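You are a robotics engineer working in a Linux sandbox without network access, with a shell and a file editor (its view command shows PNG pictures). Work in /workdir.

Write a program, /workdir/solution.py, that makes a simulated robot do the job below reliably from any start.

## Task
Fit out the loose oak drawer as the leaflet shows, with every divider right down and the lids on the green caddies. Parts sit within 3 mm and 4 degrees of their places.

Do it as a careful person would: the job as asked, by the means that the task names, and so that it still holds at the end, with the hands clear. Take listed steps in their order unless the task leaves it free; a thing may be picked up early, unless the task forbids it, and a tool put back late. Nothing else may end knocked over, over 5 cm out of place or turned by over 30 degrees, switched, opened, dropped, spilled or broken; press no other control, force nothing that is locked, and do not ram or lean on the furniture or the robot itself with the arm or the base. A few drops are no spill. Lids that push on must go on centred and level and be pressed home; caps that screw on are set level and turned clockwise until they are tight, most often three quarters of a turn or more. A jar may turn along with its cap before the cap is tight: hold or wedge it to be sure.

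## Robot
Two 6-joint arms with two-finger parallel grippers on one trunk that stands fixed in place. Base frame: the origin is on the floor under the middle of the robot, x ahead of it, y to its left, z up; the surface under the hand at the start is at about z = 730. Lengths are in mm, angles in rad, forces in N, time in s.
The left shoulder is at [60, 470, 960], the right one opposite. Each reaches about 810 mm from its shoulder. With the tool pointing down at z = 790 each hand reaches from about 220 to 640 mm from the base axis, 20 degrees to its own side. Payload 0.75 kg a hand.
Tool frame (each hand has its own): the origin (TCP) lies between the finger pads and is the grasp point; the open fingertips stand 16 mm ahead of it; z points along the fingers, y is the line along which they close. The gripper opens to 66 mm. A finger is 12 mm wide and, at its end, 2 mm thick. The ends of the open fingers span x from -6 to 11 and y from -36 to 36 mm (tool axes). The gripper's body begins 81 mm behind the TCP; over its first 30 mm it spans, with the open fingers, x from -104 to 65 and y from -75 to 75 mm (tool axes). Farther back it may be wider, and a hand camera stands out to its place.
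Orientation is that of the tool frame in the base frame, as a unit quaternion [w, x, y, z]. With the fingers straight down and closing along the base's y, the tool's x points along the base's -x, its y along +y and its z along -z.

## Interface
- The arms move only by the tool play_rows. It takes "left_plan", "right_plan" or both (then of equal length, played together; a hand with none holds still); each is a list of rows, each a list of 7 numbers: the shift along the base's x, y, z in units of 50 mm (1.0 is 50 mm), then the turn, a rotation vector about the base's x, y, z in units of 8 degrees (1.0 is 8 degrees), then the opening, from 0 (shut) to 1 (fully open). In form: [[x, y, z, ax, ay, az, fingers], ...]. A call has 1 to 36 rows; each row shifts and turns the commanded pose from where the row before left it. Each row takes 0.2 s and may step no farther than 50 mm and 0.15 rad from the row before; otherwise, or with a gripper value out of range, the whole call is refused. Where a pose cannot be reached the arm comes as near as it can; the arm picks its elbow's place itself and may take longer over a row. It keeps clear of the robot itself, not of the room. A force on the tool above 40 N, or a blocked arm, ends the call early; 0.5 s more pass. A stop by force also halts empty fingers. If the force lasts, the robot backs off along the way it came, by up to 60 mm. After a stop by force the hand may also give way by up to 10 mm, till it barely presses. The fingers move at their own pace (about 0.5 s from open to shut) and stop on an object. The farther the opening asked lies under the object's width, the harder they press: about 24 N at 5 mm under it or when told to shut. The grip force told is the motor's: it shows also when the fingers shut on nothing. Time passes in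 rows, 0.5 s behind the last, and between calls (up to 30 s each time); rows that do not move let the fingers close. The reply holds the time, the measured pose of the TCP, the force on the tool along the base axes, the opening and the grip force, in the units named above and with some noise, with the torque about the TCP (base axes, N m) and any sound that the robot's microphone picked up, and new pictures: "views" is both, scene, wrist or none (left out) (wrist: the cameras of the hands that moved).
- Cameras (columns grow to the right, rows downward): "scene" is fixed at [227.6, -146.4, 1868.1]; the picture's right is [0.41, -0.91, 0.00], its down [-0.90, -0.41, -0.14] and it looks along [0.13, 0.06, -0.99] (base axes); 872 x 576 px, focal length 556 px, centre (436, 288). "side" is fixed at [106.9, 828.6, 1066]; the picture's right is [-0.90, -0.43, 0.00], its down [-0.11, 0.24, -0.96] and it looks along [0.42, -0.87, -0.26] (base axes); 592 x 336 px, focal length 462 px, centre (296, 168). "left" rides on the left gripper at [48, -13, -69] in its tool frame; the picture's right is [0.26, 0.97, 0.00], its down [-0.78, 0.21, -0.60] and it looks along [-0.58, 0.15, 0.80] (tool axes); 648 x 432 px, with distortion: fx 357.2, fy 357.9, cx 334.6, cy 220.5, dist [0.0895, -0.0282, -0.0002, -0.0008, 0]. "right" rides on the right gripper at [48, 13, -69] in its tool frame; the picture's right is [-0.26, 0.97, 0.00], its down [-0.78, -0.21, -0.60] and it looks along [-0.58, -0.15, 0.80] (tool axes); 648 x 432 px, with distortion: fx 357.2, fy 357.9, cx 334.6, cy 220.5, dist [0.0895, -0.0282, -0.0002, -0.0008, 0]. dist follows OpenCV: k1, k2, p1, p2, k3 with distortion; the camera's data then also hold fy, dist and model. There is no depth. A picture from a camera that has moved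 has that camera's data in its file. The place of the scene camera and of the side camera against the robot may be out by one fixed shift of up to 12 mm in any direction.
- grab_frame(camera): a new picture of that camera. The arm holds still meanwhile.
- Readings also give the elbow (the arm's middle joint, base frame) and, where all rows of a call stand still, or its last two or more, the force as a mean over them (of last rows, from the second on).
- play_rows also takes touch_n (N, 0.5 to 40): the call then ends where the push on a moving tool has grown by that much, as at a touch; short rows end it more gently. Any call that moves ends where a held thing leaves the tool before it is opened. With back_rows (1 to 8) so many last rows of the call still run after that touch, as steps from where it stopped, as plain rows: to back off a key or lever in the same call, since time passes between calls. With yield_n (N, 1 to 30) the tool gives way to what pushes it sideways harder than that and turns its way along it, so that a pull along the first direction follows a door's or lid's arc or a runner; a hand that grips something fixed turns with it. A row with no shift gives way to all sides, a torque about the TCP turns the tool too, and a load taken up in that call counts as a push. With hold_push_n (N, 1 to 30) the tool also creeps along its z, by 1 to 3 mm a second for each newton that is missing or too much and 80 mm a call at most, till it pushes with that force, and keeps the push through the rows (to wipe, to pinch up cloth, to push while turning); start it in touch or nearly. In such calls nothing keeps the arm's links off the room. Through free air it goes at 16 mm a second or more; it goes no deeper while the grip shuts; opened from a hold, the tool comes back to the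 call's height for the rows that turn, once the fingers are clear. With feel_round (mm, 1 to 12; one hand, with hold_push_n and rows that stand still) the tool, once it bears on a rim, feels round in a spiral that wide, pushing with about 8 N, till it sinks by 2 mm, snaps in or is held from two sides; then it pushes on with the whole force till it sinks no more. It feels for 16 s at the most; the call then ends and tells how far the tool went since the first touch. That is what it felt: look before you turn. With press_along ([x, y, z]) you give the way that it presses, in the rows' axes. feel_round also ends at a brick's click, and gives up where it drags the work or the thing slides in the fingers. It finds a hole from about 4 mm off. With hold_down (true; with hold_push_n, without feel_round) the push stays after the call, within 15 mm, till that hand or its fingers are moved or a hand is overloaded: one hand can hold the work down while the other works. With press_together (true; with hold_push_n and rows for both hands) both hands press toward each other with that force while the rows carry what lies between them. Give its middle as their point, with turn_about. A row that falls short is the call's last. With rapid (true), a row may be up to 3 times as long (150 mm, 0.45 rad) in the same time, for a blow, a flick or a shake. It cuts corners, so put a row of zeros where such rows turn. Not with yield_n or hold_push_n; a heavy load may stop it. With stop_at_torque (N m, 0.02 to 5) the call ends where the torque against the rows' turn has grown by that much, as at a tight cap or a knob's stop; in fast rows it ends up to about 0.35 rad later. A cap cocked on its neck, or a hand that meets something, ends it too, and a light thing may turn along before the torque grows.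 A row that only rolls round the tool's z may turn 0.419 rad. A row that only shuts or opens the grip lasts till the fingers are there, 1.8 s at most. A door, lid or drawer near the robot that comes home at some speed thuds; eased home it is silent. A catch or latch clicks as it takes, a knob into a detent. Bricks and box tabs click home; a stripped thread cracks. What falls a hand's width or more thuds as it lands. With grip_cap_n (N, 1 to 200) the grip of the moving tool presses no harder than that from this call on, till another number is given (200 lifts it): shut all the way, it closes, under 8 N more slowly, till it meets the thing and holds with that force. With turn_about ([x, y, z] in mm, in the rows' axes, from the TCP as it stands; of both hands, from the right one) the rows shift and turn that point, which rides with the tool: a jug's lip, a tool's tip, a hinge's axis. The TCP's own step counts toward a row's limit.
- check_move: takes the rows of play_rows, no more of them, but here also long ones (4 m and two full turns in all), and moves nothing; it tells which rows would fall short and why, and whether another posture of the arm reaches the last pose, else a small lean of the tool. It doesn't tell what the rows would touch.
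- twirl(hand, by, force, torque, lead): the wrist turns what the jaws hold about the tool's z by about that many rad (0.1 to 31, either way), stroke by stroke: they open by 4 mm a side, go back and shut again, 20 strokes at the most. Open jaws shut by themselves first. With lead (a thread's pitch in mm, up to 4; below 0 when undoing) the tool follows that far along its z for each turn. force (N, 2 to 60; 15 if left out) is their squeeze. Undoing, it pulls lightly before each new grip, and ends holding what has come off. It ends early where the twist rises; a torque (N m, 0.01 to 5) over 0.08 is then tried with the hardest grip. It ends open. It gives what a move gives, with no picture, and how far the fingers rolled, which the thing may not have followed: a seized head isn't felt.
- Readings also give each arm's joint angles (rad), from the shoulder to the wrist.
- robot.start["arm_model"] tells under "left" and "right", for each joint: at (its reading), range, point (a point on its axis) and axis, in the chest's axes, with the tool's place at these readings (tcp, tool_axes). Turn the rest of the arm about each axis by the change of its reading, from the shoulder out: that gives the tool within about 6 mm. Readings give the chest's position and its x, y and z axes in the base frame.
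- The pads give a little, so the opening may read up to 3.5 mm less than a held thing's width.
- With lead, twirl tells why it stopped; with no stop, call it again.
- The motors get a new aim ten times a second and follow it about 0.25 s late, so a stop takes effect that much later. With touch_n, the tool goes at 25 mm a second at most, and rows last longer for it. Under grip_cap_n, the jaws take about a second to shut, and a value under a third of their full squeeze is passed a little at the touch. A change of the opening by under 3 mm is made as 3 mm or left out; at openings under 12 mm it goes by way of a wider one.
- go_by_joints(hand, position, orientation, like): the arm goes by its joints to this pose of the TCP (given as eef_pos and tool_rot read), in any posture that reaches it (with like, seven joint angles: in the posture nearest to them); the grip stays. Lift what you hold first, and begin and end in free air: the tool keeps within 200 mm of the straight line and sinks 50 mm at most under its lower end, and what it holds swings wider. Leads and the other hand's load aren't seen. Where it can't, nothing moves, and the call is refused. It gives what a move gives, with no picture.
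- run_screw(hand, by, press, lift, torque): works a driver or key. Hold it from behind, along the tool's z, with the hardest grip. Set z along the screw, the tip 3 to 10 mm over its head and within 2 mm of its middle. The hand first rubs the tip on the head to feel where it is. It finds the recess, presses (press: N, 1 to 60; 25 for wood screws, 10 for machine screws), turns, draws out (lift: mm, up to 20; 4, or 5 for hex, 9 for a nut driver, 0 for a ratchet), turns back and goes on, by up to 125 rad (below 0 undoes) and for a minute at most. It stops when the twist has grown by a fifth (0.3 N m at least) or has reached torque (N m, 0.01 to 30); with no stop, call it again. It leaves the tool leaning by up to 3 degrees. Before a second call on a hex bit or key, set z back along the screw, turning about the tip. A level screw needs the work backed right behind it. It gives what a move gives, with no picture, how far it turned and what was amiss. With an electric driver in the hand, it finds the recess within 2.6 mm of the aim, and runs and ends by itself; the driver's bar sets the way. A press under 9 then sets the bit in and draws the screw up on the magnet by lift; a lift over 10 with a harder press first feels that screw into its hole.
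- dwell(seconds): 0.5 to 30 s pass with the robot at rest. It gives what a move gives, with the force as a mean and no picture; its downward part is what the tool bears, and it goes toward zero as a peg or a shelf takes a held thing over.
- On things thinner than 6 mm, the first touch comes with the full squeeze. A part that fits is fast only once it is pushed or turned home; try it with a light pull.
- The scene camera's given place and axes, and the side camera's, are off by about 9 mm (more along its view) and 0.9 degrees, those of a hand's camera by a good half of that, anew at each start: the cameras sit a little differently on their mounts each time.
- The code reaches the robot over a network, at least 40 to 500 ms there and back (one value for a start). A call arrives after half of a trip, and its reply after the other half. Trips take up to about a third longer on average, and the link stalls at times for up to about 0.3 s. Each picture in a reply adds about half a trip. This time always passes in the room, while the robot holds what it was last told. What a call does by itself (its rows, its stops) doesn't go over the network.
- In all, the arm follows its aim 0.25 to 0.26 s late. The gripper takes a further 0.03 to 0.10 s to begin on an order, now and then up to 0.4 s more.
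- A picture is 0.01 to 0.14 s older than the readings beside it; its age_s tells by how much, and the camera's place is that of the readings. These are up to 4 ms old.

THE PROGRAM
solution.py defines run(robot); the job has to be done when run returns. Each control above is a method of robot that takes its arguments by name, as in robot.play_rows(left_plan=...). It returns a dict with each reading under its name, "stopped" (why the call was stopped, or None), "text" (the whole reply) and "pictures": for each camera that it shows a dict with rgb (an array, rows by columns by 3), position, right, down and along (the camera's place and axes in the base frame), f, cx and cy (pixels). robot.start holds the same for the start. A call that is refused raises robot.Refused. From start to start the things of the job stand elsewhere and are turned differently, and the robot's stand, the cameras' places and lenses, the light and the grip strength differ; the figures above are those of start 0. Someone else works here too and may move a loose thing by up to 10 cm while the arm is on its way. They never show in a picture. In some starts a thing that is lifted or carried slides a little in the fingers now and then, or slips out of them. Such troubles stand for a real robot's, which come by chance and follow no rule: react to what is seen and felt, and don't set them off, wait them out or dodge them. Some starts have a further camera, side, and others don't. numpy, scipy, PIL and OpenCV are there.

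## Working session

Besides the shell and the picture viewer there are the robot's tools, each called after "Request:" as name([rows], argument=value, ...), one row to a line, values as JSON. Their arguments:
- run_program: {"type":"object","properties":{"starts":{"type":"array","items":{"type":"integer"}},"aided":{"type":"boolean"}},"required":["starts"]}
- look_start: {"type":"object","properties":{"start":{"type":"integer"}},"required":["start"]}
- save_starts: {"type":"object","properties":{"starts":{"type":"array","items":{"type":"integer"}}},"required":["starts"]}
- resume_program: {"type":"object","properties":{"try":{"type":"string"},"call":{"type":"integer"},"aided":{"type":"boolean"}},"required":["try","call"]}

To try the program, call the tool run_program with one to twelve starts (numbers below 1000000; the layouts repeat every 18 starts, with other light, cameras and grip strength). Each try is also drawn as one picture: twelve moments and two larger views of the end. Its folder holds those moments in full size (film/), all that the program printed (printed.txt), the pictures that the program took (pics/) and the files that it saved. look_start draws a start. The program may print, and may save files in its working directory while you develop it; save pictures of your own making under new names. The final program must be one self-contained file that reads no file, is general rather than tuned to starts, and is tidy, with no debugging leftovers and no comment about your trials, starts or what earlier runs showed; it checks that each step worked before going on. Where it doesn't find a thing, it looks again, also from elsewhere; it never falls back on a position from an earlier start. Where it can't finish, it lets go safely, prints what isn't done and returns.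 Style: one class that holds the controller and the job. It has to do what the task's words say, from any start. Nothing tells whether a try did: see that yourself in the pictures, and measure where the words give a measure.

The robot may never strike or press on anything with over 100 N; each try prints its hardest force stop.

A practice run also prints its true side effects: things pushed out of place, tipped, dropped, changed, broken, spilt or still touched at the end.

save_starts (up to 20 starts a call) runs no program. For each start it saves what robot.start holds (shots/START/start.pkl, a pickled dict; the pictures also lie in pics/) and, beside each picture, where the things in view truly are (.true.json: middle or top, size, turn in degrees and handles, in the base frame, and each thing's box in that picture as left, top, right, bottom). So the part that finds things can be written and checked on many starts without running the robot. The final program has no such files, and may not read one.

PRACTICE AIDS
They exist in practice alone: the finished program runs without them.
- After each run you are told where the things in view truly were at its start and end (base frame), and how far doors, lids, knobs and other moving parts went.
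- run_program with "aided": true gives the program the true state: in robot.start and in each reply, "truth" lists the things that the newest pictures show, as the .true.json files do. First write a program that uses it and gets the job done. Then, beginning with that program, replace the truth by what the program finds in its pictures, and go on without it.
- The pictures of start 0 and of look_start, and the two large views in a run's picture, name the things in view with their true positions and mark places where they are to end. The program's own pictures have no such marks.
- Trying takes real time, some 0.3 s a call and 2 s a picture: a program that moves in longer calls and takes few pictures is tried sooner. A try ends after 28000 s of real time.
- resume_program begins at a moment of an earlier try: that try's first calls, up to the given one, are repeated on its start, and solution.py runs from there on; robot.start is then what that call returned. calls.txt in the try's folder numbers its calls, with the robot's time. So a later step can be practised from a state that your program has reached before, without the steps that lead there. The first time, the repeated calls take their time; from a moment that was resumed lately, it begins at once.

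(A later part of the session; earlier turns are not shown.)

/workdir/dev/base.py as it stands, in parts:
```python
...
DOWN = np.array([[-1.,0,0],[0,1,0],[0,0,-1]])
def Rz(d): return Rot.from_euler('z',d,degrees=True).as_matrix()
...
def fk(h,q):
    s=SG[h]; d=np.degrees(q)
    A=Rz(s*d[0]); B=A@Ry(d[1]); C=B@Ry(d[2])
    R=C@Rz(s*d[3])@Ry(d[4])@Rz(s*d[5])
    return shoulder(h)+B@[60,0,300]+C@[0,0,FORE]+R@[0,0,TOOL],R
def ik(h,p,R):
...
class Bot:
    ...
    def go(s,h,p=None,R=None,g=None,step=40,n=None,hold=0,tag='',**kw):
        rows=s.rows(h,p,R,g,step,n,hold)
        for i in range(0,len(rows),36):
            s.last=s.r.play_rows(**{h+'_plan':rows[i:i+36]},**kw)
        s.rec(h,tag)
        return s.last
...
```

View /workdir/pics/a.png

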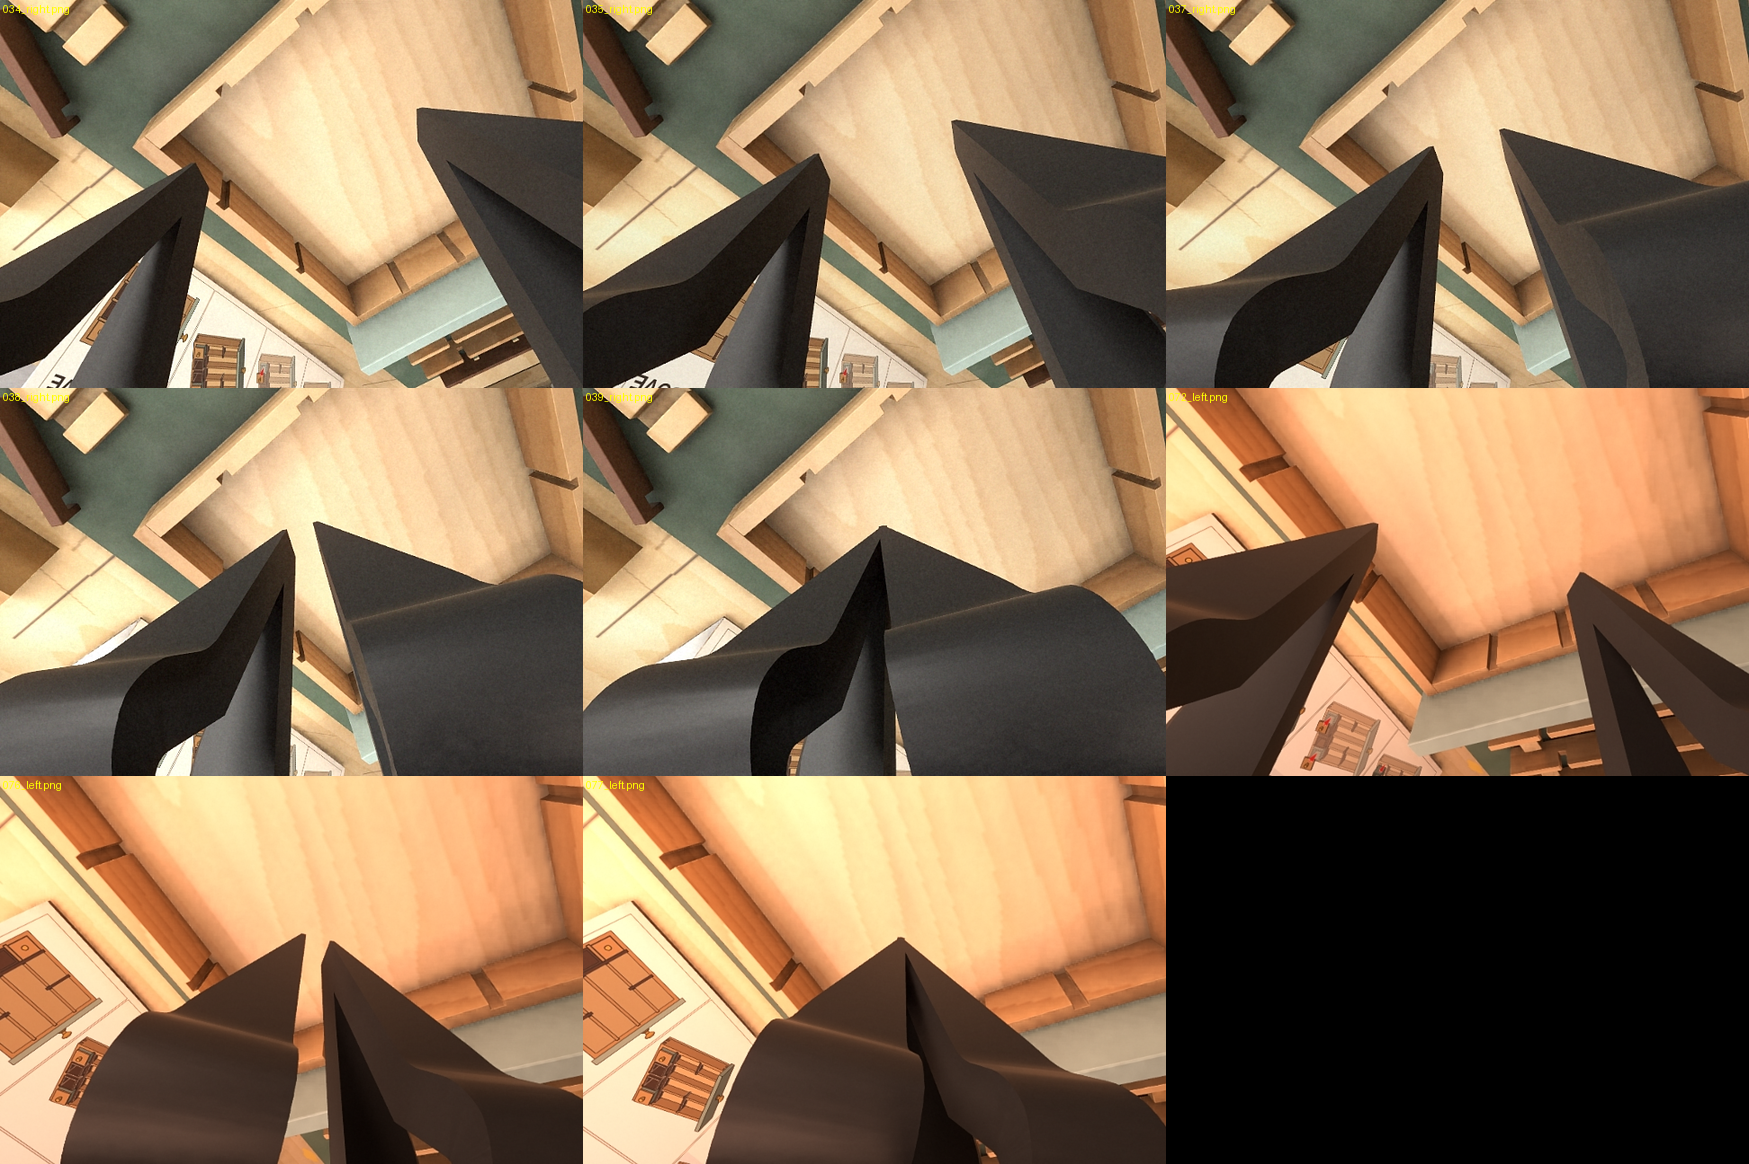

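```bash
cd /workdir; cat > dev/vis0.py <<'EOF'
import numpy as np, cv2, pickle
from scipy.spatial.transform import Rotation as Rot
from scipy.optimize import least_squares
class Cam:
    def __init__(s,p):
        s.f=p['f']; s.fy=p.get('fy',p['f']); s.c=np.array([p['cx'],p['cy']])
        R=np.array([p['right'],p['down'],p['along']]).T
        u,_,v=np.linalg.svd(R); s.R=u@v; s.p=np.array(p['position'],float)
        K=np.array([[s.f,0,s.c[0]-.5],[0,s.fy,s.c[1]-.5],[0,0,1]])
        s.rgb=cv2.undistort(p['rgb'],K,np.array(p['dist'])) if 'dist' in p else p['rgb']
        s.img=cv2.GaussianBlur(s.rgb.astype(np.float32),(0,0),0.6)
        s.h,s.w=s.rgb.shape[:2]
        s.ok=np.ones((s.h,s.w),bool)
        if 'dist' in p:
            g=s.rgb.max(2); m=(g<85).astype(np.uint8)
            m=cv2.morphologyEx(m,cv2.MORPH_OPEN,np.ones((15,15),np.uint8))
            s.ok=cv2.dilate(m,np.ones((13,13),np.uint8))==0
    def proj(s,P,R=None,p=None):
        Q=(P-(s.p if p is None else p))@(s.R if R is None else R)
        return Q[...,:2]/np.maximum(Q[...,2:],1e-3)*[s.f,s.fy]+s.c-.5
    def ray(s,uv):
        uv=np.array(uv,float); d=np.concatenate([(uv+.5-s.c)/[s.f,s.fy],np.ones(uv.shape[:-1]+(1,))],-1)
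        return d@s.R.T
    def onz(s,uv,z):
        d=s.ray(uv); return s.p+d*((z-s.p[2])/d[...,2:])
def grid_edges(add,cut=()):
    B=np.array(list(add)+list(cut),float).reshape(-1,3,2)
    g=[np.unique(B[:,a].round(4)) for a in range(3)]
    occ=np.zeros([len(x)+1 for x in g],bool)
    for k,b in enumerate(B):
        occ[tuple(slice(np.searchsorted(g[a],round(b[a,0],4))+1,np.searchsorted(g[a],round(b[a,1],4))+1) for a in range(3))]=k<len(add)
    E=[]
    for a in range(3):
        b,c=(a+1)%3,(a+2)%3; o=occ.transpose(a,b,c).astype(int)
        code=o[:,:-1,:-1]+2*o[:,1:,:-1]+4*o[:,:-1,1:]+8*o[:,1:,1:]
        code[np.isin(code,(0,15,3,12,5,10))]=0
        for j,k in zip(*np.nonzero(code.any(0))):
            i=1
            while i<len(g[a]):
                if code[i,j,k]:
                    n=i
                    while code[n+1,j,k]==code[i,j,k]: n+=1
                    e=np.zeros((2,3),int); e[:,b]=j; e[:,c]=k; e[0,a]=i-1; e[1,a]=n; E.append(e); i=n
                i+=1
    E=np.array(E)
    cells=[]
    for i,j in zip(*np.nonzero(occ.any(2))):
        ks=np.nonzero(occ[i,j])[0]
        for run in np.split(ks,np.nonzero(np.diff(ks)>1)[0]+1):
            cells.append([[g[0][i-1],g[0][i]],[g[1][j-1],g[1][j]],[g[2][run[0]-1],g[2][run[-1]]]])
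    return np.stack([g[a][E[:,:,a]] for a in range(3)],-1),np.array(cells)
def blocked(P,eye,cells):
    d=eye-P; d=np.where(abs(d)<1e-9,1e-9,d)
    t0=(cells[None,:,:,0]-P[:,None])/d[:,None]; t1=(cells[None,:,:,1]-P[:,None])/d[:,None]
    a=np.minimum(t0,t1).max(2).clip(0); b=np.maximum(t0,t1).min(2).clip(None,1)
    return ((b-a).clip(0).sum(1)*np.linalg.norm(d,axis=1))>0.3
def samples(cam,E,cells,R=np.eye(3),t=np.zeros(3),px=8):
    W=E@R.T+t; L=np.linalg.norm(E[:,1]-E[:,0],axis=1)
    dist=np.linalg.norm(W.mean(1)-cam.p,axis=1)
    n=np.maximum(1,(L*cam.f/dist/px).round()).astype(int)
    idx=np.repeat(np.arange(len(E)),n); f=np.concatenate([(np.arange(k)+.5)/k for k in n])
    P=E[idx,0]+(E[idx,1]-E[idx,0])*f[:,None]
    Pw=P@R.T+t; uv=cam.proj(Pw); i=uv.round().astype(int)
    k=(i[:,0]>4)&(i[:,0]<cam.w-5)&(i[:,1]>4)&(i[:,1]<cam.h-5)&((Pw-cam.p)@cam.R[:,2]>10)
    k[k]=cam.ok[i[k,1],i[k,0]]
    k[k]=~blocked(P[k],(cam.p-t)@R,cells)
    return idx[k],f[k]
def search(cam,Pw,Tw,rng):
    uv=cam.proj(Pw); t=cam.proj(Pw+Tw)-uv; t/=np.linalg.norm(t,axis=1)[:,None]+1e-9; n=t[:,::-1]*[-1,1]
    o=np.arange(-rng-1,rng+1.01,0.5)
    pr=0
    for a in (-1.5,0,1.5):
        X=(uv[:,None]+a*t[:,None]+o[None,:,None]*n[:,None]).astype(np.float32)
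        pr=pr+cv2.remap(cam.img,X[...,0],X[...,1],cv2.INTER_CUBIC,borderMode=cv2.BORDER_REPLICATE)/3
    g=np.linalg.norm(pr[:,2:]-pr[:,:-2],axis=2); o=o[1:-1]
    pk=(g[:,1:-1]>=g[:,:-2])&(g[:,1:-1]>g[:,2:])&(g[:,1:-1]>4)
    sc=np.where(pk,np.sqrt(g[:,1:-1])*np.exp(-(o[1:-1]/rng)**2),0); j=sc.argmax(1)+1; r=np.arange(len(j))
    a,b,c=g[r,j-1],g[r,j],g[r,j+1]
    off=o[j]+0.25*(a-c)/np.minimum(a-2*b+c,-1e-6)
    w=np.where(sc.max(1)>0,np.minimum(1,b/15),0)
    return uv+n*np.where(w>0,off,0)[:,None],n,w
def draw(cam,items,scale=2):
    im=cv2.resize(cam.rgb,None,fx=scale,fy=scale,interpolation=cv2.INTER_CUBIC)
    for E,cells,R,t in items:
        i,f=samples(cam,E,cells,R,t,px=3); P=E[i,0]+(E[i,1]-E[i,0])*f[:,None]
        for u in (cam.proj(P@R.T+t)+.5)*scale-.5: cv2.circle(im,tuple((u*16).round().astype(int)),12,(0,0,255),-1,cv2.LINE_AA,4)
    return im
def pics(run,tag=None):
    out=[]
    for e in pickle.load(open(f'runs/{run}/log.pkl','rb')):
        if (tag is None or e['tag']==tag) and e['rep'].get('pictures'):
            for c,p in e['rep']['pictures'].items(): out.append((c,p,e))
    return out
def save(im,n='pics/a.png'): cv2.imwrite(n,im[...,::-1])
def tile(ims,cols):
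    h=max(i.shape[0] for i in ims);w=max(i.shape[1] for i in ims)
    W=np.zeros((h*((len(ims)+cols-1)//cols),w*cols,3),np.uint8)
    for k,i in enumerate(ims): W[k//cols*h:k//cols*h+i.shape[0],k%cols*w:k%cols*w+i.shape[1]]=i
    return W
EOF
cat > dev/t1.py <<'EOF'
import sys; sys.path.insert(0,'dev')
from vis0 import *
c=Cam(pics('003_start14','scene')[0][1])
X,Y=np.meshgrid(np.arange(700,250,-1/2.),np.arange(500,-480,-1/2.),indexing='ij')
uv=c.proj(np.stack([X,Y,0*X+780],-1)).astype(np.float32)
im=cv2.remap(c.rgb,uv[...,0],uv[...,1],cv2.INTER_CUBIC)
for x in range(300,700,50): cv2.putText(im,str(x),(0,(700-x)*2),0,.5,(255,0,0)); im[(700-x)*2,::8]=(255,0,0)
for y in range(-450,500,50): cv2.putText(im,str(y),((500-y)*2,15),0,.5,(255,0,0)); im[::8,(500-y)*2]=(255,0,0)
save(im)
EOF
python3 dev/t1.py
```

```text
(no output)
```

View /workdir/pics/a.png

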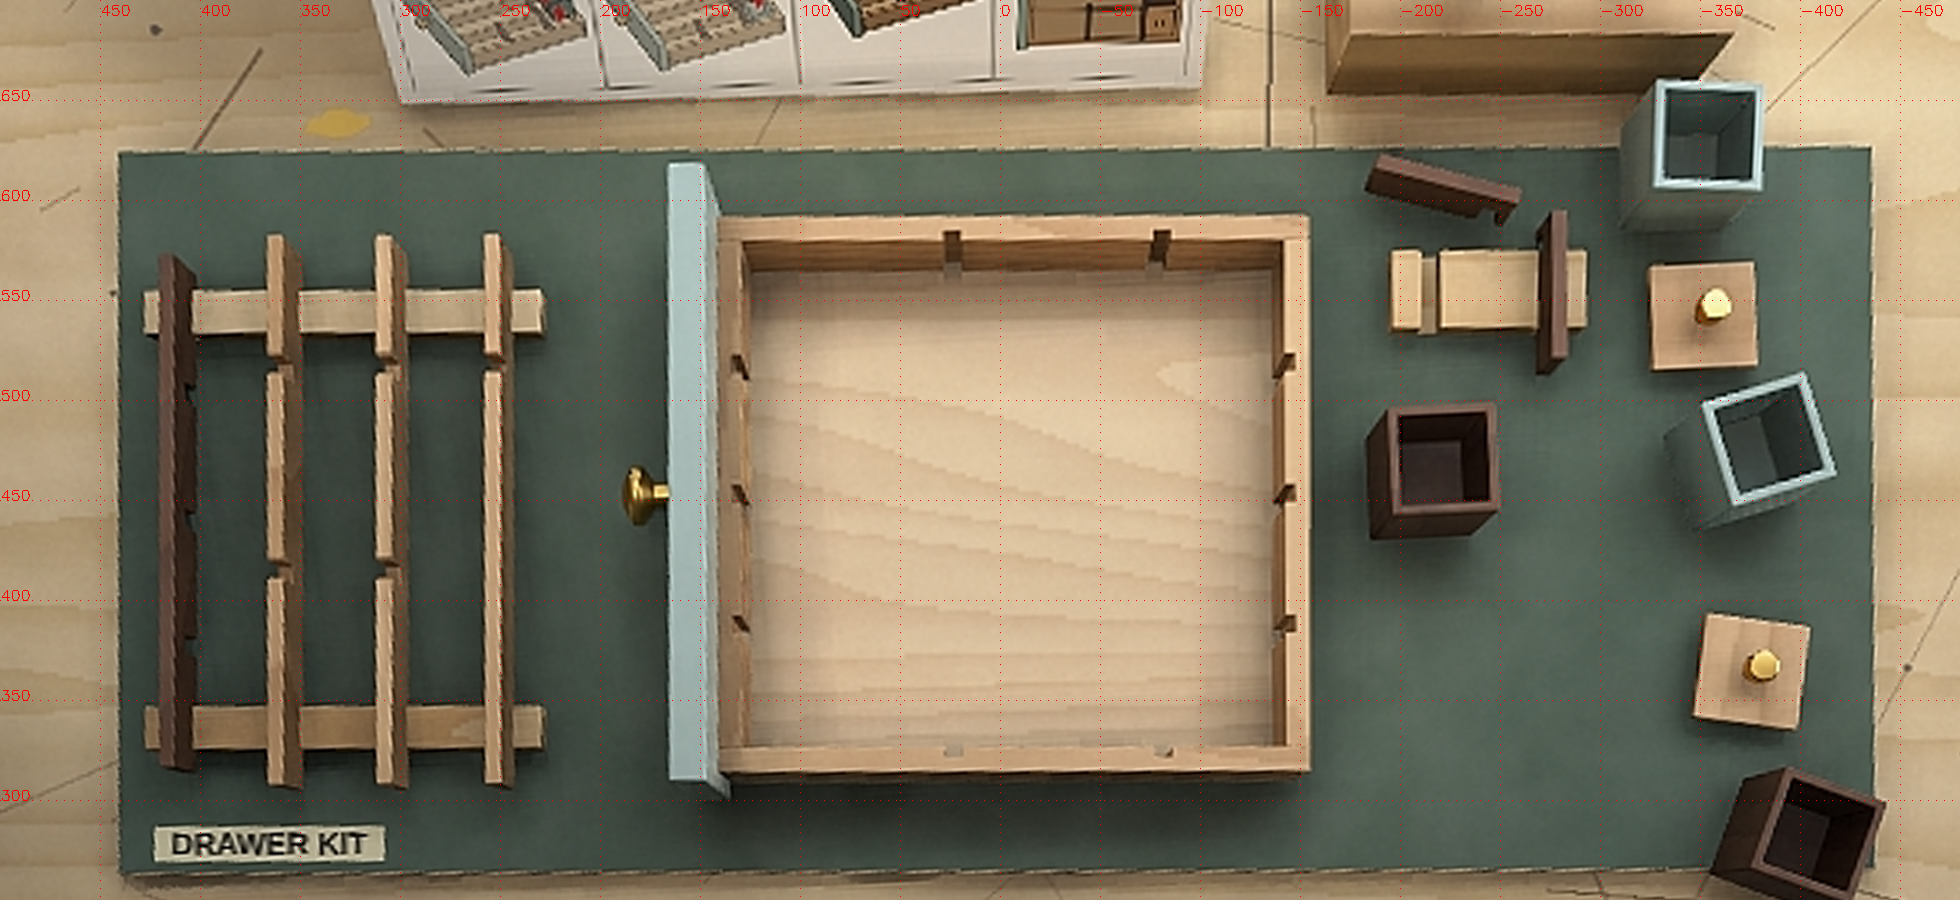

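```bash
cd /workdir; cat >> dev/vis0.py <<'EOF'
def oriented(cam,sig):
    im=np.sqrt(cam.img.clip(0))
    gx=cv2.Sobel(im,-1,1,0)/8; gy=cv2.Sobel(im,-1,0,1)/8
    out=[]
    for a in np.arange(8)*np.pi/8:
        u=np.linalg.norm(gx*np.cos(a)+gy*np.sin(a),axis=2); v=np.linalg.norm(-gx*np.sin(a)+gy*np.cos(a),axis=2)
        m=np.clip(u-1.5*v,0,0.35).astype(np.float32)*cam.ok
        out.append(cv2.GaussianBlur(m,(0,0),sig)-cv2.GaussianBlur(m,(0,0),sig*4))
    return np.array(out)
def coarse(cam,E,cells,R,t):
    G=oriented(cam,2.0); ok=cam.ok; cam.ok=np.ones_like(ok)
    i,f=samples(cam,E,cells,R,t,px=10); cam.ok=ok
    P=(E[i,0]+(E[i,1]-E[i,0])*f[:,None])@R.T+t; T=(E[i,1]-E[i,0])@R.T; T/=np.linalg.norm(T,axis=1)[:,None]
    d=cam.proj(P+T)-cam.proj(P); b=(np.round((np.arctan2(d[:,1],d[:,0])+np.pi/2)/(np.pi/8))%8).astype(int)
    a=np.radians(np.arange(-8,8.1,.4)); c=np.radians(np.arange(-5,5.1,1.0))
    rv=np.stack(np.meshgrid(a,a,c),-1).reshape(-1,3); Rs=cam.R@Rot.from_rotvec(rv).as_matrix()
    uv=cam.proj(P,Rs).round().astype(int); k=(uv[...,0]>=0)&(uv[...,0]<cam.w)&(uv[...,1]>=0)&(uv[...,1]<cam.h)
    s=(G[b,uv[...,1].clip(0,cam.h-1),uv[...,0].clip(0,cam.w-1)]*k).sum(1)
    cam.R=Rs[s.argmax()]
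def fitcam(cam,E,cells,R,t,sched=(10,8,6,4,3,2,2)):
    for rng in sched:
        i,f=samples(cam,E,cells,R,t)
        P=(E[i,0]+(E[i,1]-E[i,0])*f[:,None])@R.T+t; T=(E[i,1]-E[i,0])@R.T; T/=np.linalg.norm(T,axis=1)[:,None]
        q,n,w=search(cam,P,T,rng)
        def res(x): return ((cam.proj(P,Rot.from_rotvec(x[:3]/200).as_matrix()@cam.R,cam.p+x[3:])-q)*n).sum(1)*w
        x=least_squares(lambda x:np.r_[res(x),x*0.02],np.zeros(6),loss='cauchy',f_scale=rng/4,max_nfev=8).x
        r=res(x); cam.R=Rot.from_rotvec(x[:3]/200).as_matrix()@cam.R; cam.p=cam.p+x[3:]
    return ((abs(r)<0.7*w)&(w>0)).mean(),len(r),np.median(abs(r[w>0]/w[w>0]))
def bundle(obs,model,par,free,iters=4,rng=3):
    """obs: [(cam,R,t)]; the cameras and the free sizes are fitted"""
    for it in range(iters):
        E,cells=model(par); dE=[(model({**par,k:par[k]+.01})[0]-E)/.01 for k in free]
        H=np.eye(len(free))*0.01; g=np.zeros(len(free))
        for cam,R,t in obs:
            fitcam(cam,E,cells,R,t,(rng,))
            i,f=samples(cam,E,cells,R,t,px=4)
            pt=lambda E:(E[i,0]+(E[i,1]-E[i,0])*f[:,None])@R.T+t
            P=pt(E); T=(E[i,1]-E[i,0])@R.T; T/=np.linalg.norm(T,axis=1)[:,None]
            q,n,w=search(cam,P,T,rng); u=cam.proj(P); r=((q-u)*n).sum(1)
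            w=w/np.sqrt(1+(r/(rng/4))**2)
            Jp=np.array([((cam.proj(pt(E+.01*d))-u)*n).sum(1)/.01 for d in dE]).T*w[:,None]
            Jc=np.array([((cam.proj(P,Rot.from_rotvec(x[:3]/200).as_matrix()@cam.R,cam.p+x[3:])-u)*n).sum(1)/.01 for x in np.eye(6)*.01]).T*w[:,None]
            Q,_=np.linalg.qr(Jc); Jp-=Q@(Q.T@Jp)
            H+=Jp.T@Jp; g+=Jp.T@(r*w)
        dx=np.linalg.solve(H,g)
        par={**par,**{k:par[k]+d for k,d in zip(free,dx)}}
    print({k:round(float(v),2) for k,v in par.items()})
    return par
EOF
cat > dev/t2.py <<'EOF'
import sys; sys.path.insert(0,'dev')
from vis0 import *
def drawer(p):
    W,L,t,ts,H,F=p['W'],p['L'],p['t'],p['ts'],p['H'],p['F']
    add=[[-W-ts,W+ts,-L-t,L+p['tf'],0,H],[-147,147,L+p['tf'],L+p['tf']+p['fp'],0,p['fh']]]
    cut=[[-W,W,-L,L,F,H]]
    for x in (-p['pitch'],0,p['pitch']): cut.append([x-p['g'],x+p['g'],-L-p['gd'],L+p['gd'],F,H])
    for y in (p['y1'],p['y2']): cut.append([-W-p['gs'],W+p['gs'],y-p['g2'],y+p['g2'],F,H])
    return grid_edges(add,cut)
if __name__=='__main__':
  par=dict(W=126,L=135,t=12,ts=12,tf=12,H=42,F=8,fp=18,fh=100,pitch=65,g=5,g2=5,gd=5,gs=5,y1=31,y2=-73)
  E,cells=drawer(par); obs=[]; ims=[]
  for run,t in (('003_start14',[470,25-23,739]),('003_start2',[420,75-23,739])):
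    for c,p,e in pics(run,'cal'):
        cam=Cam(p); t=np.array(t,float); coarse(cam,E,cells,np.eye(3),t); q=fitcam(cam,E,cells,np.eye(3),t)
        if q[0]>0.3: obs.append((cam,np.eye(3),t))
  print(len(obs))
  free=[k for k in par]
  for rng in (6,4,3,2): par=bundle(obs,drawer,par,free,3,rng)
  E,cells=drawer(par)
  print(np.round([fitcam(c,E,cells,R,t)[0] for c,R,t in obs],2))
  obs=[(c,R,t) for c,R,t in obs if fitcam(c,E,cells,R,t,(2,))[0]>0.55]
  for rng in (3,2): par=bundle(obs,drawer,par,free,3,rng)
  E,cells=drawer(par)
  save(tile([draw(c,[(E,cells,R,t)],1.4) for c,R,t in obs[::len(obs)//4][:4]],2))
EOF
time python3 dev/t2.py
```

```text
88
{'W': 126.83, 'L': 136.09, 't': 12.06, 'ts': 11.63, 'tf': 11.97, 'H': 43.46, 'F': 7.15, 'fp': 17.03, 'fh': 99.44, 'pitch': 65.3, 'g': 4.71, 'g2': 4.75, 'gd': 4.68, 'gs': 5.0, 'y1': 30.35, 'y2': -73.98}
{'W': 126.94, 'L': 136.1, 't': 12.11, 'ts': 11.8, 'tf': 12.09, 'H': 43.42, 'F': 6.52, 'fp': 17.11, 'fh': 97.95, 'pitch': 65.39, 'g': 4.67, 'g2': 4.67, 'gd': 4.86, 'gs': 5.08, 'y1': 30.23, 'y2': -74.18}
{'W': 126.71, 'L': 135.81, 't': 12.09, 'ts': 11.87, 'tf': 12.14, 'H': 43.45, 'F': 6.19, 'fp': 17.14, 'fh': 96.91, 'pitch': 65.28, 'g': 4.62, 'g2': 4.63, 'gd': 4.95, 'gs': 5.08, 'y1': 30.12, 'y2': -74.14}
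{'W': 126.54, 'L': 135.63, 't': 12.09, 'ts': 11.91, 'tf': 12.14, 'H': 43.36, 'F': 5.85, 'fp': 17.11, 'fh': 96.24, 'pitch': 65.2, 'g': 4.59, 'g2': 4.59, 'gd': 5.01, 'gs': 5.06, 'y1': 30.04, 'y2': -74.18}
[0.52 0.68 0.43 0.42 0.44 0.73 0.68 0.56 0.82 0.31 0.81 0.79 0.49 0.79
 0.44 0.67 0.35 0.75 0.54 0.39 0.66 0.65 0.65 0.65 0.48 0.76 0.67 0.66
 0.61 0.82 0.65 0.58 0.79 0.55 0.54 0.78 0.64 0.81 0.54 0.74 0.71 0.77
 0.77 0.71 0.45 0.86 0.35 0.54 0.72 0.73 0.7  0.65 0.68 0.86 0.67 0.85
 0.55 0.71 0.6  0.68 0.48 0.51 0.55 0.56 0.71 0.74 0.76 0.59 0.6  0.78
 0.67 0.73 0.61 0.62 0.64 0.74 0.68 0.57 0.76 0.66 0.61 0.76 0.8  0.72
 0.63 0.79 0.5  0.54]
{'W': 126.41, 'L': 135.47, 't': 12.01, 'ts': 11.93, 'tf': 12.17, 'H': 43.69, 'F': 5.79, 'fp': 17.14, 'fh': 95.58, 'pitch': 65.12, 'g': 4.61, 'g2': 4.59, 'gd': 4.98, 'gs': 5.1, 'y1': 29.99, 'y2': -74.09}
{'W': 126.45, 'L': 135.54, 't': 12.0, 'ts': 11.95, 'tf': 12.19, 'H': 43.66, 'F': 5.64, 'fp': 17.18, 'fh': 95.25, 'pitch': 65.15, 'g': 4.58, 'g2': 4.57, 'gd': 5.01, 'gs': 5.08, 'y1': 30.03, 'y2': -74.14}
real	1m53.078s
user	1m42.127s
sys	0m10.621s
```

View /workdir/pics/a.png

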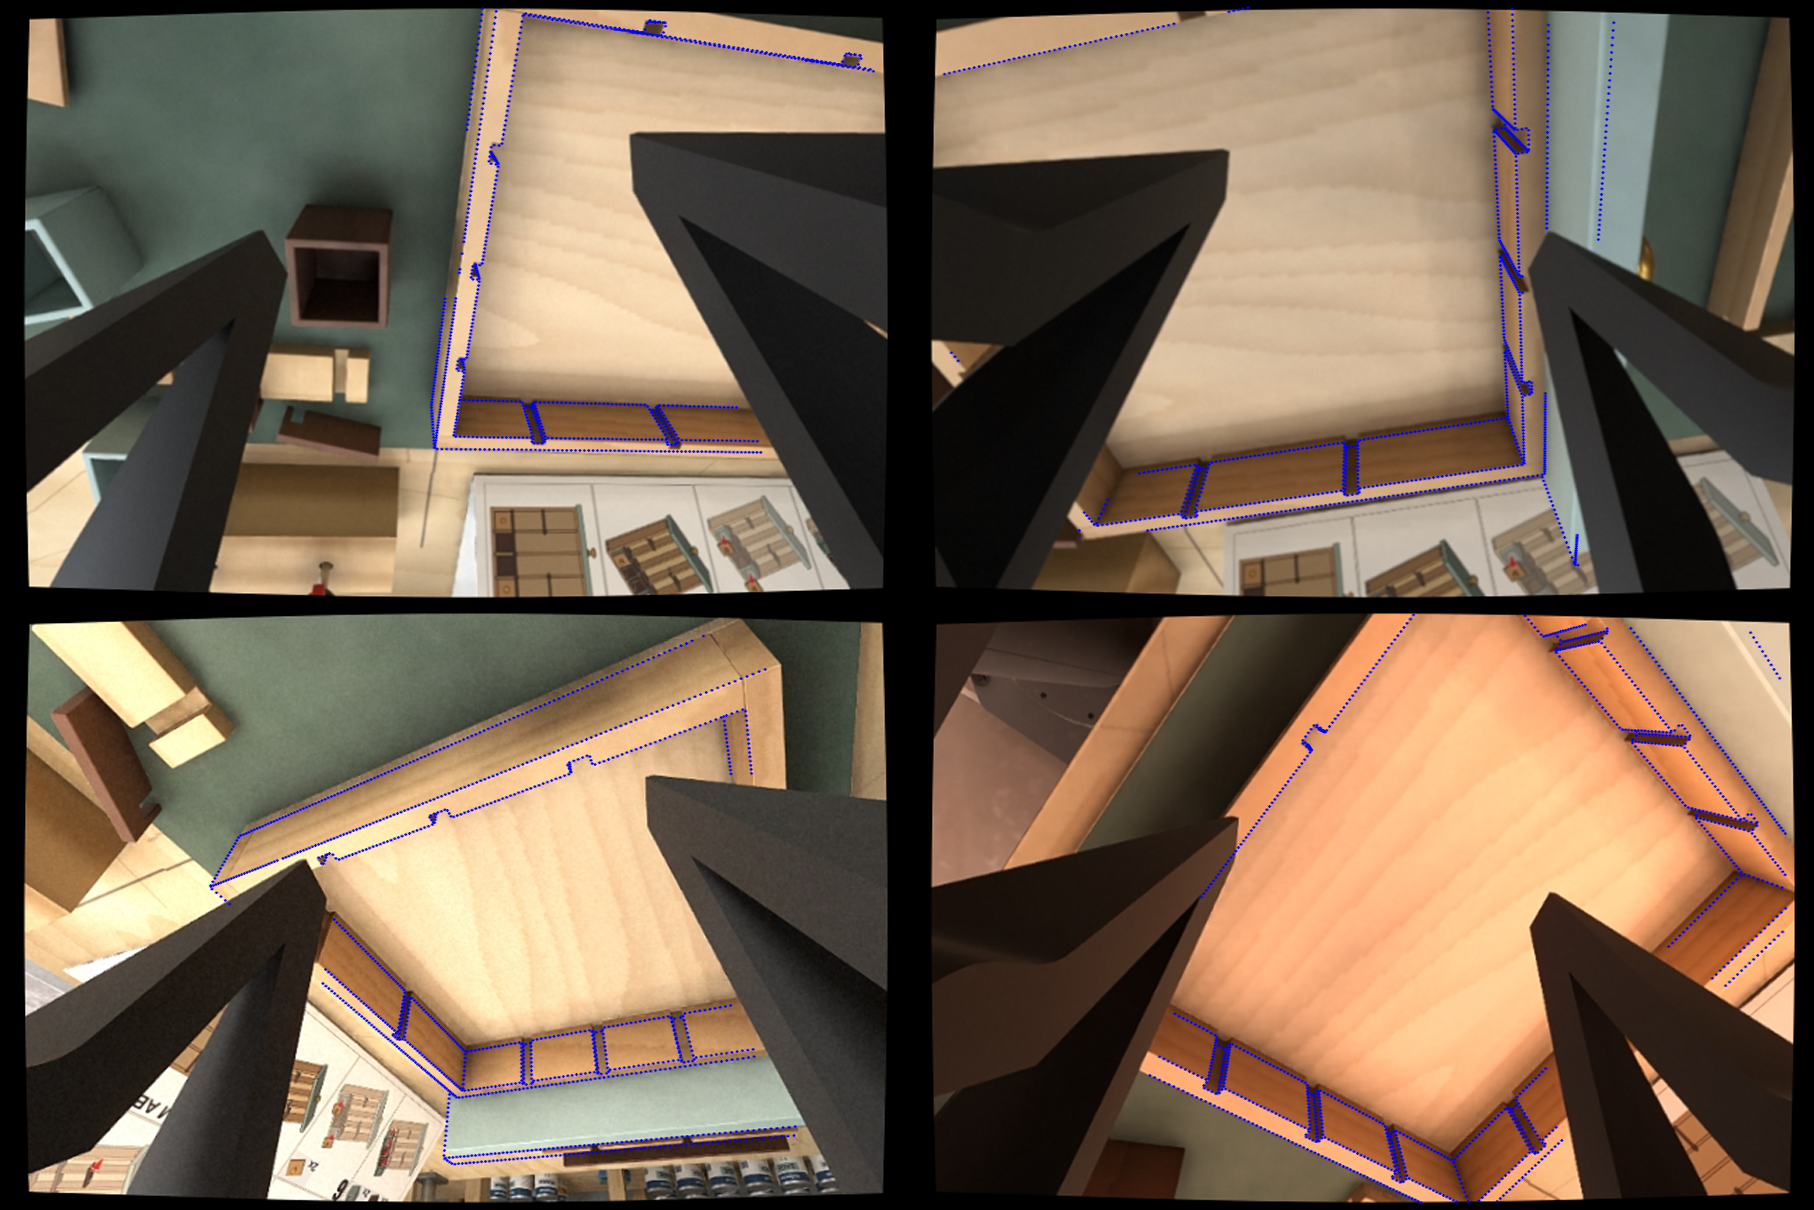

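```bash
cd /workdir; cat > dev/t3.py <<'EOF'
import sys; sys.path.insert(0,'dev')
from vis0 import *
from base import *
def drawer(p):
    W,L,t,ts,H,F=p['W'],p['L'],p['t'],p['ts'],48,p['F']
    add=[[-W-ts,W+ts,-L-t,L+p['tf'],p['z0'],H],[-p['fw'],p['fw'],L+p['tf'],L+p['tf']+p['fp'],p['z1'],p['fh']]]
    cut=[[-W,W,-135,135,F,H]]
    for x in (-65,0,65): cut.append([x-p['g'],x+p['g'],-135-p['gd'],135+p['gd'],F,H])
    for y in (p['y1'],p['y2']): cut.append([-W-p['gs'],W+p['gs'],y-p['g2'],y+p['g2'],F,H])
    return grid_edges(add,cut)
if __name__=='__main__':
  par=dict(W=126,L=135,t=12,ts=12,tf=12,F=10,fp=17,fh=100,fw=147,z0=0.3,z1=0,g=4.6,g2=4.6,gd=5,gs=5,y1=30,y2=-74)
  E,cells=drawer(par); obs=[]; meta=[]
  for run,t in (('003_start14',[470,25-23,739]),('003_start2',[420,75-23,739])):
    for c,p,e in pics(run,'cal'):
        cam=Cam(p); t=np.array(t,float); coarse(cam,E,cells,np.eye(3),t); q=fitcam(cam,E,cells,np.eye(3),t)
        obs.append((cam,np.eye(3),t)); meta.append((run,c,p,e))
  free=[k for k in par if k!='L']
  good=[(c,R,t) for c,R,t in obs if fitcam(c,E,cells,R,t,(2,))[0]>0.6]
  for rng in (4,2): par=bundle(good,drawer,par,free,3,rng)
  E,cells=drawer(par)
  out=[]
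  for (cam,R,t),(run,c,p,e) in zip(obs,meta):
      q=fitcam(cam,E,cells,R,t,(3,2,1.5))
      out.append(dict(run=run,h=c,R=cam.R,p=cam.p,q=q,cmd=e['cmd'],rep={k:v for k,v in e['rep'].items() if k!='pictures'},pic={k:v for k,v in p.items() if k!='rgb'}))
  pickle.dump(out,open('dev/cal1.pkl','wb'))
EOF
python3 dev/t3.py; cat > dev/t4.py <<'EOF'
import sys; sys.path.insert(0,'dev')
from vis0 import *
from base import *
np.set_printoptions(linewidth=200,suppress=True,precision=2)
D=pickle.load(open('dev/cal1.pkl','rb'))
for run in ('003_start14','003_start2'):
  for h in ('right','left'):
    d=[x for x in D if x['run']==run and x['h']==h]
    print(run,h)
    for x in d[:10]:
        q=np.delete(x['rep'][h+'_joint angles'],2); qc=ik(h,x['cmd'][0],x['cmd'][1])
        R0=np.array([x['pic'][k] for k in ('right','down','along')]).T
        print(np.round(x['q'][0],2),'dq mrad',((q-qc)*1000).round(0),'dp',x['p']-x['pic']['position'],'dR',np.degrees(Rot.from_matrix(x['R']@R0.T).as_rotvec()))
EOF
python3 dev/t4.py
```

```text
{'W': 126.05, 'L': 135.0, 't': 11.9, 'ts': 11.91, 'tf': 11.89, 'F': 8.13, 'fp': 17.14, 'fh': 98.07, 'fw': 146.61, 'z0': -3.75, 'z1': -5.24, 'g': 4.65, 'g2': 4.62, 'gd': 4.91, 'gs': 5.06, 'y1': 29.87, 'y2': -73.93}
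{'W': 126.0, 'L': 135.0, 't': 11.89, 'ts': 11.9, 'tf': 11.95, 'F': 8.02, 'fp': 17.21, 'fh': 97.62, 'fw': 146.53, 'z0': -4.34, 'z1': -5.27, 'g': 4.59, 'g2': 4.56, 'gd': 4.96, 'gs': 5.05, 'y1': 29.88, 'y2': -73.91}
003_start14 right
0.47 dq mrad [ -5. -17.  23.  12. -11.  -6.] dp [10.96 -3.09  4.49] dR [-2.19  1.84  1.47]
0.8 dq mrad [-2. 28.  6.  6. -2.  0.] dp [  0.71   2.06 -17.38] dR [-0.46 -0.29  1.78]
0.43 dq mrad [ -3. -31.  56.  -0. -35.  -3.] dp [ 0.24  1.72 -0.88] dR [0.11 1.18 2.31]
0.46 dq mrad [  3.  -9.  16. -11. -11.   5.] dp [ -9.06 -23.69 -23.89] dR [ 0.42 -1.93  4.21]
0.52 dq mrad [  8.  44. -15. -19.  20.  12.] dp [ -3.22  -9.43 -12.21] dR [-0.77 -0.63  3.08]
0.71 dq mrad [ -7.  36. -10.  19.  11. -10.] dp [ 5.21  2.3  -6.55] dR [0.22 0.95 2.11]
0.68 dq mrad [ -7.  33. -19.  26.  35. -24.] dp [  3.54   2.35 -10.14] dR [0.06 1.27 1.79]
0.44 dq mrad [ -9.  -9.   8.  16.  10. -11.] dp [-6.64  5.7   1.27] dR [-1.49  0.53  1.99]
0.66 dq mrad [ -3.  10. -26.  20.  36.  -9.] dp [  2.24   1.67 -11.08] dR [0.24 1.72 1.82]
0.23 dq mrad [  1. -20.  36.  -3. -16.  -1.] dp [-0.59  1.16 -0.87] dR [-0.9   0.19  0.22]
003_start14 left
0.67 dq mrad [-7. -2. -2. 14.  5. -2.] dp [-2.24 -1.1   4.54] dR [-1.55  1.42  1.99]
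0.5 dq mrad [ -1.  -8.  18.  -2. -11.  -4.] dp [-4.63 -3.94 -2.9 ] dR [-1.25 -0.12  2.2 ]
0.58 dq mrad [  8.  40. -16. -16.  21.   1.] dp [ 3.6  -5.98  7.57] dR [-0.14  2.32  2.63]
0.75 dq mrad [ -2.  17. -27.  14.  37.   5.] dp [-4.01 -4.1   9.43] dR [-1.1  -0.06  2.48]
0.71 dq mrad [ -3. -11.  25.  -1. -13.  -6.] dp [ 4.28 -1.48  6.  ] dR [-1.19  1.4   2.19]
0.68 dq mrad [ -3.  39. -12.   9.  11.  -1.] dp [ 1.06 -4.92  6.05] dR [-1.38  1.45  2.58]
0.58 dq mrad [ -1. -10.  18.  -4.  -9.  -4.] dp [ 3.35 12.09 10.22] dR [-5.06  1.5   2.14]
0.76 dq mrad [  2.  47. -80.   5.  63.  12.] dp [-3.15 -1.5   9.15] dR [-1.43 -0.07  1.78]
0.73 dq mrad [ 2.  2. -2. -6.  2. -2.] dp [ 5.38  0.54 10.59] dR [-1.4   1.63  1.89]
0.5 dq mrad [-6. -7. 12.  5. -3. -4.] dp [-3.86 -3.97  2.05] dR [-1.3  -0.06  2.2 ]
003_start2 right
0.63 dq mrad [ -2. -24.  31.  14. -12.  -7.] dp [  0.77   0.62 -11.18] dR [-3.23 -3.16 -2.57]
0.86 dq mrad [-1. 18. -1. 12.  5. -5.] dp [  2.2   -1.07 -10.64] dR [-4.81 -0.4  -0.91]
0.79 dq mrad [ -1. -42.  64.  -1. -28.  -7.] dp [  0.61  -0.61 -13.04] dR [-5.23 -0.03 -0.35]
0.77 dq mrad [ -6.  32. -64.  18.  62.  22.] dp [  0.25  -2.82 -10.61] dR [-3.95  1.85 -1.  ]
0.81 dq mrad [  5. -18.  25. -27.  -1.  11.] dp [  1.75   0.32 -16.3 ] dR [-3.78 -0.47 -1.39]
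0.73 dq mrad [ -7.  33. -20.  25.  25.  -7.] dp [ 1.52 -3.87 -6.67] dR [-4.48 -0.31 -0.22]
0.72 dq mrad [-10.  28. -24.  39.  43. -36.] dp [ 2.96 -4.75 -8.84] dR [-3.16 -0.04 -0.45]
0.71 dq mrad [ -8.  -3.  -7.  25.  28. -16.] dp [ 0.67 -3.24 -5.46] dR [-4.2  -0.54 -1.02]
0.86 dq mrad [ -9.   1. -19.  25.  41. -12.] dp [ 1.07 -0.14 -5.45] dR [-4.27 -0.5  -1.76]
0.83 dq mrad [-10.  23. -17.  18.  37. -16.] dp [ 3.5  -1.5  -5.53] dR [-4.56  0.02 -0.92]
003_start2 left
0.73 dq mrad [-13.  -2.  -1.  12.  17.  -2.] dp [-1.96  2.38  6.43] dR [ 3.58  1.34 -4.11]
0.57 dq mrad [  0. -25.  40.  -1. -16.  -1.] dp [-7.91 -0.42 -3.55] dR [ 2.17 -0.79 -4.76]
0.74 dq mrad [-2. -9. 16. 18. -2. -0.] dp [-5.2   4.05  0.13] dR [ 3.69  0.11 -3.77]
0.81 dq mrad [ -5.  26.  30.   7. -17.  -7.] dp [-3.98  4.69  0.06] dR [ 3.36 -0.81 -3.53]
0.77 dq mrad [  1. -12.  26.  -6.  -7.  -3.] dp [-6.81 -2.06 -7.94] dR [ 3.46 -1.63 -3.21]
0.77 dq mrad [-1. 37. -6. 20.  3. -8.] dp [-0.46  6.76  2.53] dR [ 3.81 -0.64 -3.61]
0.72 dq mrad [-0. 24.  7.  5. -3. -9.] dp [-6.03  3.46 -2.78] dR [ 3.44 -0.4  -4.51]
0.72 dq mrad [  5.  -5.   8. -17.  -0.   6.] dp [-6.58 -3.77 -7.24] dR [ 3.22 -1.68 -4.05]
0.67 dq mrad [ 5. 24. -3. -9.  6.  9.] dp [-6.14 -2.75  0.69] dR [ 2.91 -0.35 -4.47]
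0.69 dq mrad [ -5.   9. -11.  11.  29.   6.] dp [1.37 1.23 4.99] dR [ 3.97  1.76 -3.93]
```

```bash
cd /workdir; cat >> dev/base.py <<'EOF'
def jac(h,q):
    p,R=fk(h,q); J=[]
    for d in np.eye(6)*1e-5:
        p2,R2=fk(h,q+d); J.append(np.r_[(p2-p),Rot.from_matrix(R2@R.T).as_rotvec()]/1e-5)
    return np.array(J).T
EOF
cat > dev/t5.py <<'EOF'
import sys; sys.path.insert(0,'dev')
from base import *
np.set_printoptions(linewidth=200,suppress=True,precision=2)
D=pickle.load(open('dev/cal1.pkl','rb'))
for run in ('003_start14','003_start2'):
  for h in ('right','left'):
    d=[x for x in D if x['run']==run and x['h']==h]
    T=[];Q=[]
    for x in d:
        q=np.delete(x['rep'][h+'_joint angles'],2); qc=ik(h,x['cmd'][0],x['cmd'][1])
        J=jac(h,q); w=np.r_[np.array(x['rep'][h+'_mean force'])/1000,x['rep'][h+'_wrist_torque']]
        T.append(J.T@w); Q.append((q-qc)*1000)
    T=np.array(T);Q=np.array(Q)
    print(run,h,'k',np.array([np.polyfit(Q[:,j],T[:,j],1)*[1000,1] for j in range(6)]).T.ravel(),'corr',np.array([np.corrcoef(Q[:,j],T[:,j])[0,1] for j in range(6)]))
    if run=='003_start2' and h=='left':
        for a,b in zip(Q,T): print(a.round(0),b)
EOF
python3 dev/t5.py
cat > dev/e3.py <<'EOF'
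def run(robot):
    b=Bot(robot); h='right'
    import sys; sys.stdout=open('out.txt','w')
    b.go('left',[250,480,1050],DOWN)
    P=np.array([430,-100,900.]); R=Rz(20)@DOWN
    b.go(h,P,R,hold=2,tag='a')
    for k in range(4): b.go(h,hold=5,tag='wait')
    for ax in range(3):
        for st in [2]*8+[-2]*16+[2]*8:
            P[ax]+=st; b.go(h,P,R,tag='ax%d'%ax)
    for st in [.4]*5+[-.4]*10+[.4]*5:
        R=Rz(st)@R; b.go(h,P,R,tag='yaw')
    b.save(); sys.stdout.flush()
EOF
cat dev/base.py dev/e3.py > solution.py
```

```text
003_start14 right k [ 13.48 -22.68  87.97   4.06 -62.38  -0.84   0.1    0.8    0.09  -0.02   0.8   -0.01] corr [ 0.14 -0.59  0.65  0.38 -0.57 -0.24]
003_start14 left k [ 44.31 -18.89  16.27   5.45 -19.78   0.22   0.21   1.24   2.07  -0.04   1.72  -0.  ] corr [ 0.45 -0.45  0.14  0.49 -0.2   0.07]
003_start2 right k [ -1.26 -23.18  24.94   3.2  -14.21  -0.06   0.04   0.94   0.92  -0.     1.     0.01] corr [-0.01 -0.58  0.24  0.27 -0.15 -0.02]
003_start2 left k [ 14.2   -7.02 113.89  -0.77 -54.6    1.1    0.13   0.86   0.18  -0.01   0.75   0.01] corr [ 0.25 -0.2   0.61 -0.06 -0.37  0.31]
[-13.  -2.  -1.  12.  17.  -2.] [ 0.19  0.52  2.69 -0.34  1.29  0.03]
[  0. -25.  40.  -1. -16.  -1.] [ 0.55  0.61  3.09 -0.12  2.15 -0.03]
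[-2. -9. 16. 18. -2. -0.] [-0.23  1.39  3.82  0.18  2.58  0.  ]
[ -5.  26.  30.   7. -17.  -7.] [-0.17  2.2   1.04 -0.03 -0.47 -0.02]
[  1. -12.  26.  -6.  -7.  -3.] [-0.87  1.96  4.07  0.24  2.91 -0.04]
[-1. 37. -6. 20.  3. -8.] [ 0.6   0.04 -3.17  0.01 -2.9   0.05]
[-0. 24.  7.  5. -3. -9.] [ 0.24  0.06 -2.96 -0.01 -2.1  -0.04]
[  5.  -5.   8. -17.  -0.   6.] [ 0.21  1.2   3.4  -0.12  2.15 -0.02]
[ 5. 24. -3. -9.  6.  9.] [ 0.07 -0.19 -3.32  0.17 -2.25  0.06]
[ -5.   9. -11.  11.  29.   6.] [ 0.27  1.09  3.31 -0.37  2.09  0.03]
[  1.  -6.   8. -13.  -9.   4.] [ 0.43  0.73  3.09 -0.1   1.74  0.  ]
[  2. -18.  30.  -3. -12.  10.] [-0.18  0.72  3.18  0.23  2.21  0.07]
[-10.  -6.  14.  18.   3.  -9.] [ 0.29  0.95  3.26 -0.37  1.96  0.04]
[-15.  23. -15.  21.  29. -18.] [-0.56  0.15 -2.58  0.09 -1.59  0.03]
[ -5. -14.   5.  14.   1. -13.] [-0.11  0.46  2.7   0.14  1.53 -0.01]
[  3. -10.  17.   7.  -6.   3.] [ 0.48  1.65  3.64 -0.11  2.58  0.05]
[-5. 46.  3. 22.  4.  0.] [ 0.    2.27  0.78  0.18 -0.61 -0.03]
[ -7.  37.  -9.  20.  19. -13.] [ 0.31 -0.07 -3.29 -0.03 -2.43  0.02]
[-12.  17.  -9.  20.  31. -27.] [-0.05  0.11 -2.35  0.15 -1.25 -0.05]
[-6. -2.  3. 16.  9. -8.] [ 0.04  1.12  2.97 -0.02  2.18 -0.02]
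[ -2.  27.  -6.  22.   6. -13.] [ 0.15  0.04 -2.76 -0.07 -1.84  0.01]
[ 10. -16.  30. -22.  -7.  15.] [ 0.33  0.95  3.42  0.05  2.48 -0.  ]
```

Request:
run_program(starts=[2])

```text
start 2: the program ran to its end; ended at 153 s after 122 calls; force stops 0; side effects: none; picture: runs/004_start2/film.png
truly, at the start (base frame, mm): lane divider middle [417.0, 425.0, 759.0], turned 0.0 degrees; one-slot divider middle [417.0, 315.0, 759.0], turned 0.0 degrees; lane divider middle [417.0, 370.0, 759.0], turned 0.0 degrees; long walnut divider middle [417.0, 480.0, 759.0], turned 0.0 degrees; short walnut divider middle [582.0, -159.0, 755.0], turned 60.0 degrees; short walnut divider middle [474.0, -254.0, 755.0], turned -40.0 degrees; painted caddy middle [291.0, -231.0, 768.0], turned -71.0 degrees; walnut caddy middle [305.0, -327.0, 768.0], turned -19.0 degrees; walnut caddy middle [372.0, -214.0, 768.0], turned -159.0 degrees; painted caddy middle [527.0, -419.0, 765.0], turned -123.0 degrees; caddy lid middle [398.0, -366.0, 754.0], turned 137.0 degrees; caddy lid middle [495.0, -325.0, 754.0], turned -82.0 degrees; loose oak drawer middle [420.0, 76.0, 789.0], turned -180.0 degrees; drawer kit board middle [425.0, 60.0, 741.0], turned -90.0 degrees; electric cross screwdriver middle [679.0, -167.0, 889.0], turned -90.0 degrees
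truly, at the end (base frame, mm): lane divider middle [417.0, 425.0, 759.0], turned 0.0 degrees; one-slot divider middle [417.0, 315.0, 759.0], turned 0.0 degrees; lane divider middle [417.0, 370.0, 759.0], turned 0.0 degrees; long walnut divider middle [417.0, 480.0, 759.0], turned 0.0 degrees; short walnut divider middle [582.0, -159.0, 755.0], turned 60.0 degrees; short walnut divider middle [474.0, -254.0, 755.0], turned -40.0 degrees; painted caddy middle [291.0, -231.0, 768.0], turned -71.0 degrees; walnut caddy middle [305.0, -327.0, 768.0], turned -19.0 degrees; walnut caddy middle [372.0, -214.0, 768.0], turned -159.0 degrees; painted caddy middle [527.0, -419.0, 765.0], turned -123.0 degrees; caddy lid middle [398.0, -366.0, 754.0], turned 137.0 degrees; caddy lid middle [495.0, -325.0, 754.0], turned -82.0 degrees; drawer kit board middle [425.0, 60.0, 741.0], turned -90.0 degrees; loose oak drawer middle [420.0, 76.0, 789.0], turned -180.0 degrees; electric cross screwdriver middle [679.0, -167.0, 889.0], turned -90.0 degrees; way bar (green end pushed in: it drives in; red: o middle [674.0, -167.0, 838.0], slid to 5.0 (shut -5.0, open 5.0)
truly, parts that move: way bar (green end pushed in: it drives in; red: o slides from -5 (shut) to 5 (open) mm: 5 at the start, 5 to 5 on the way, 5 at the end
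```

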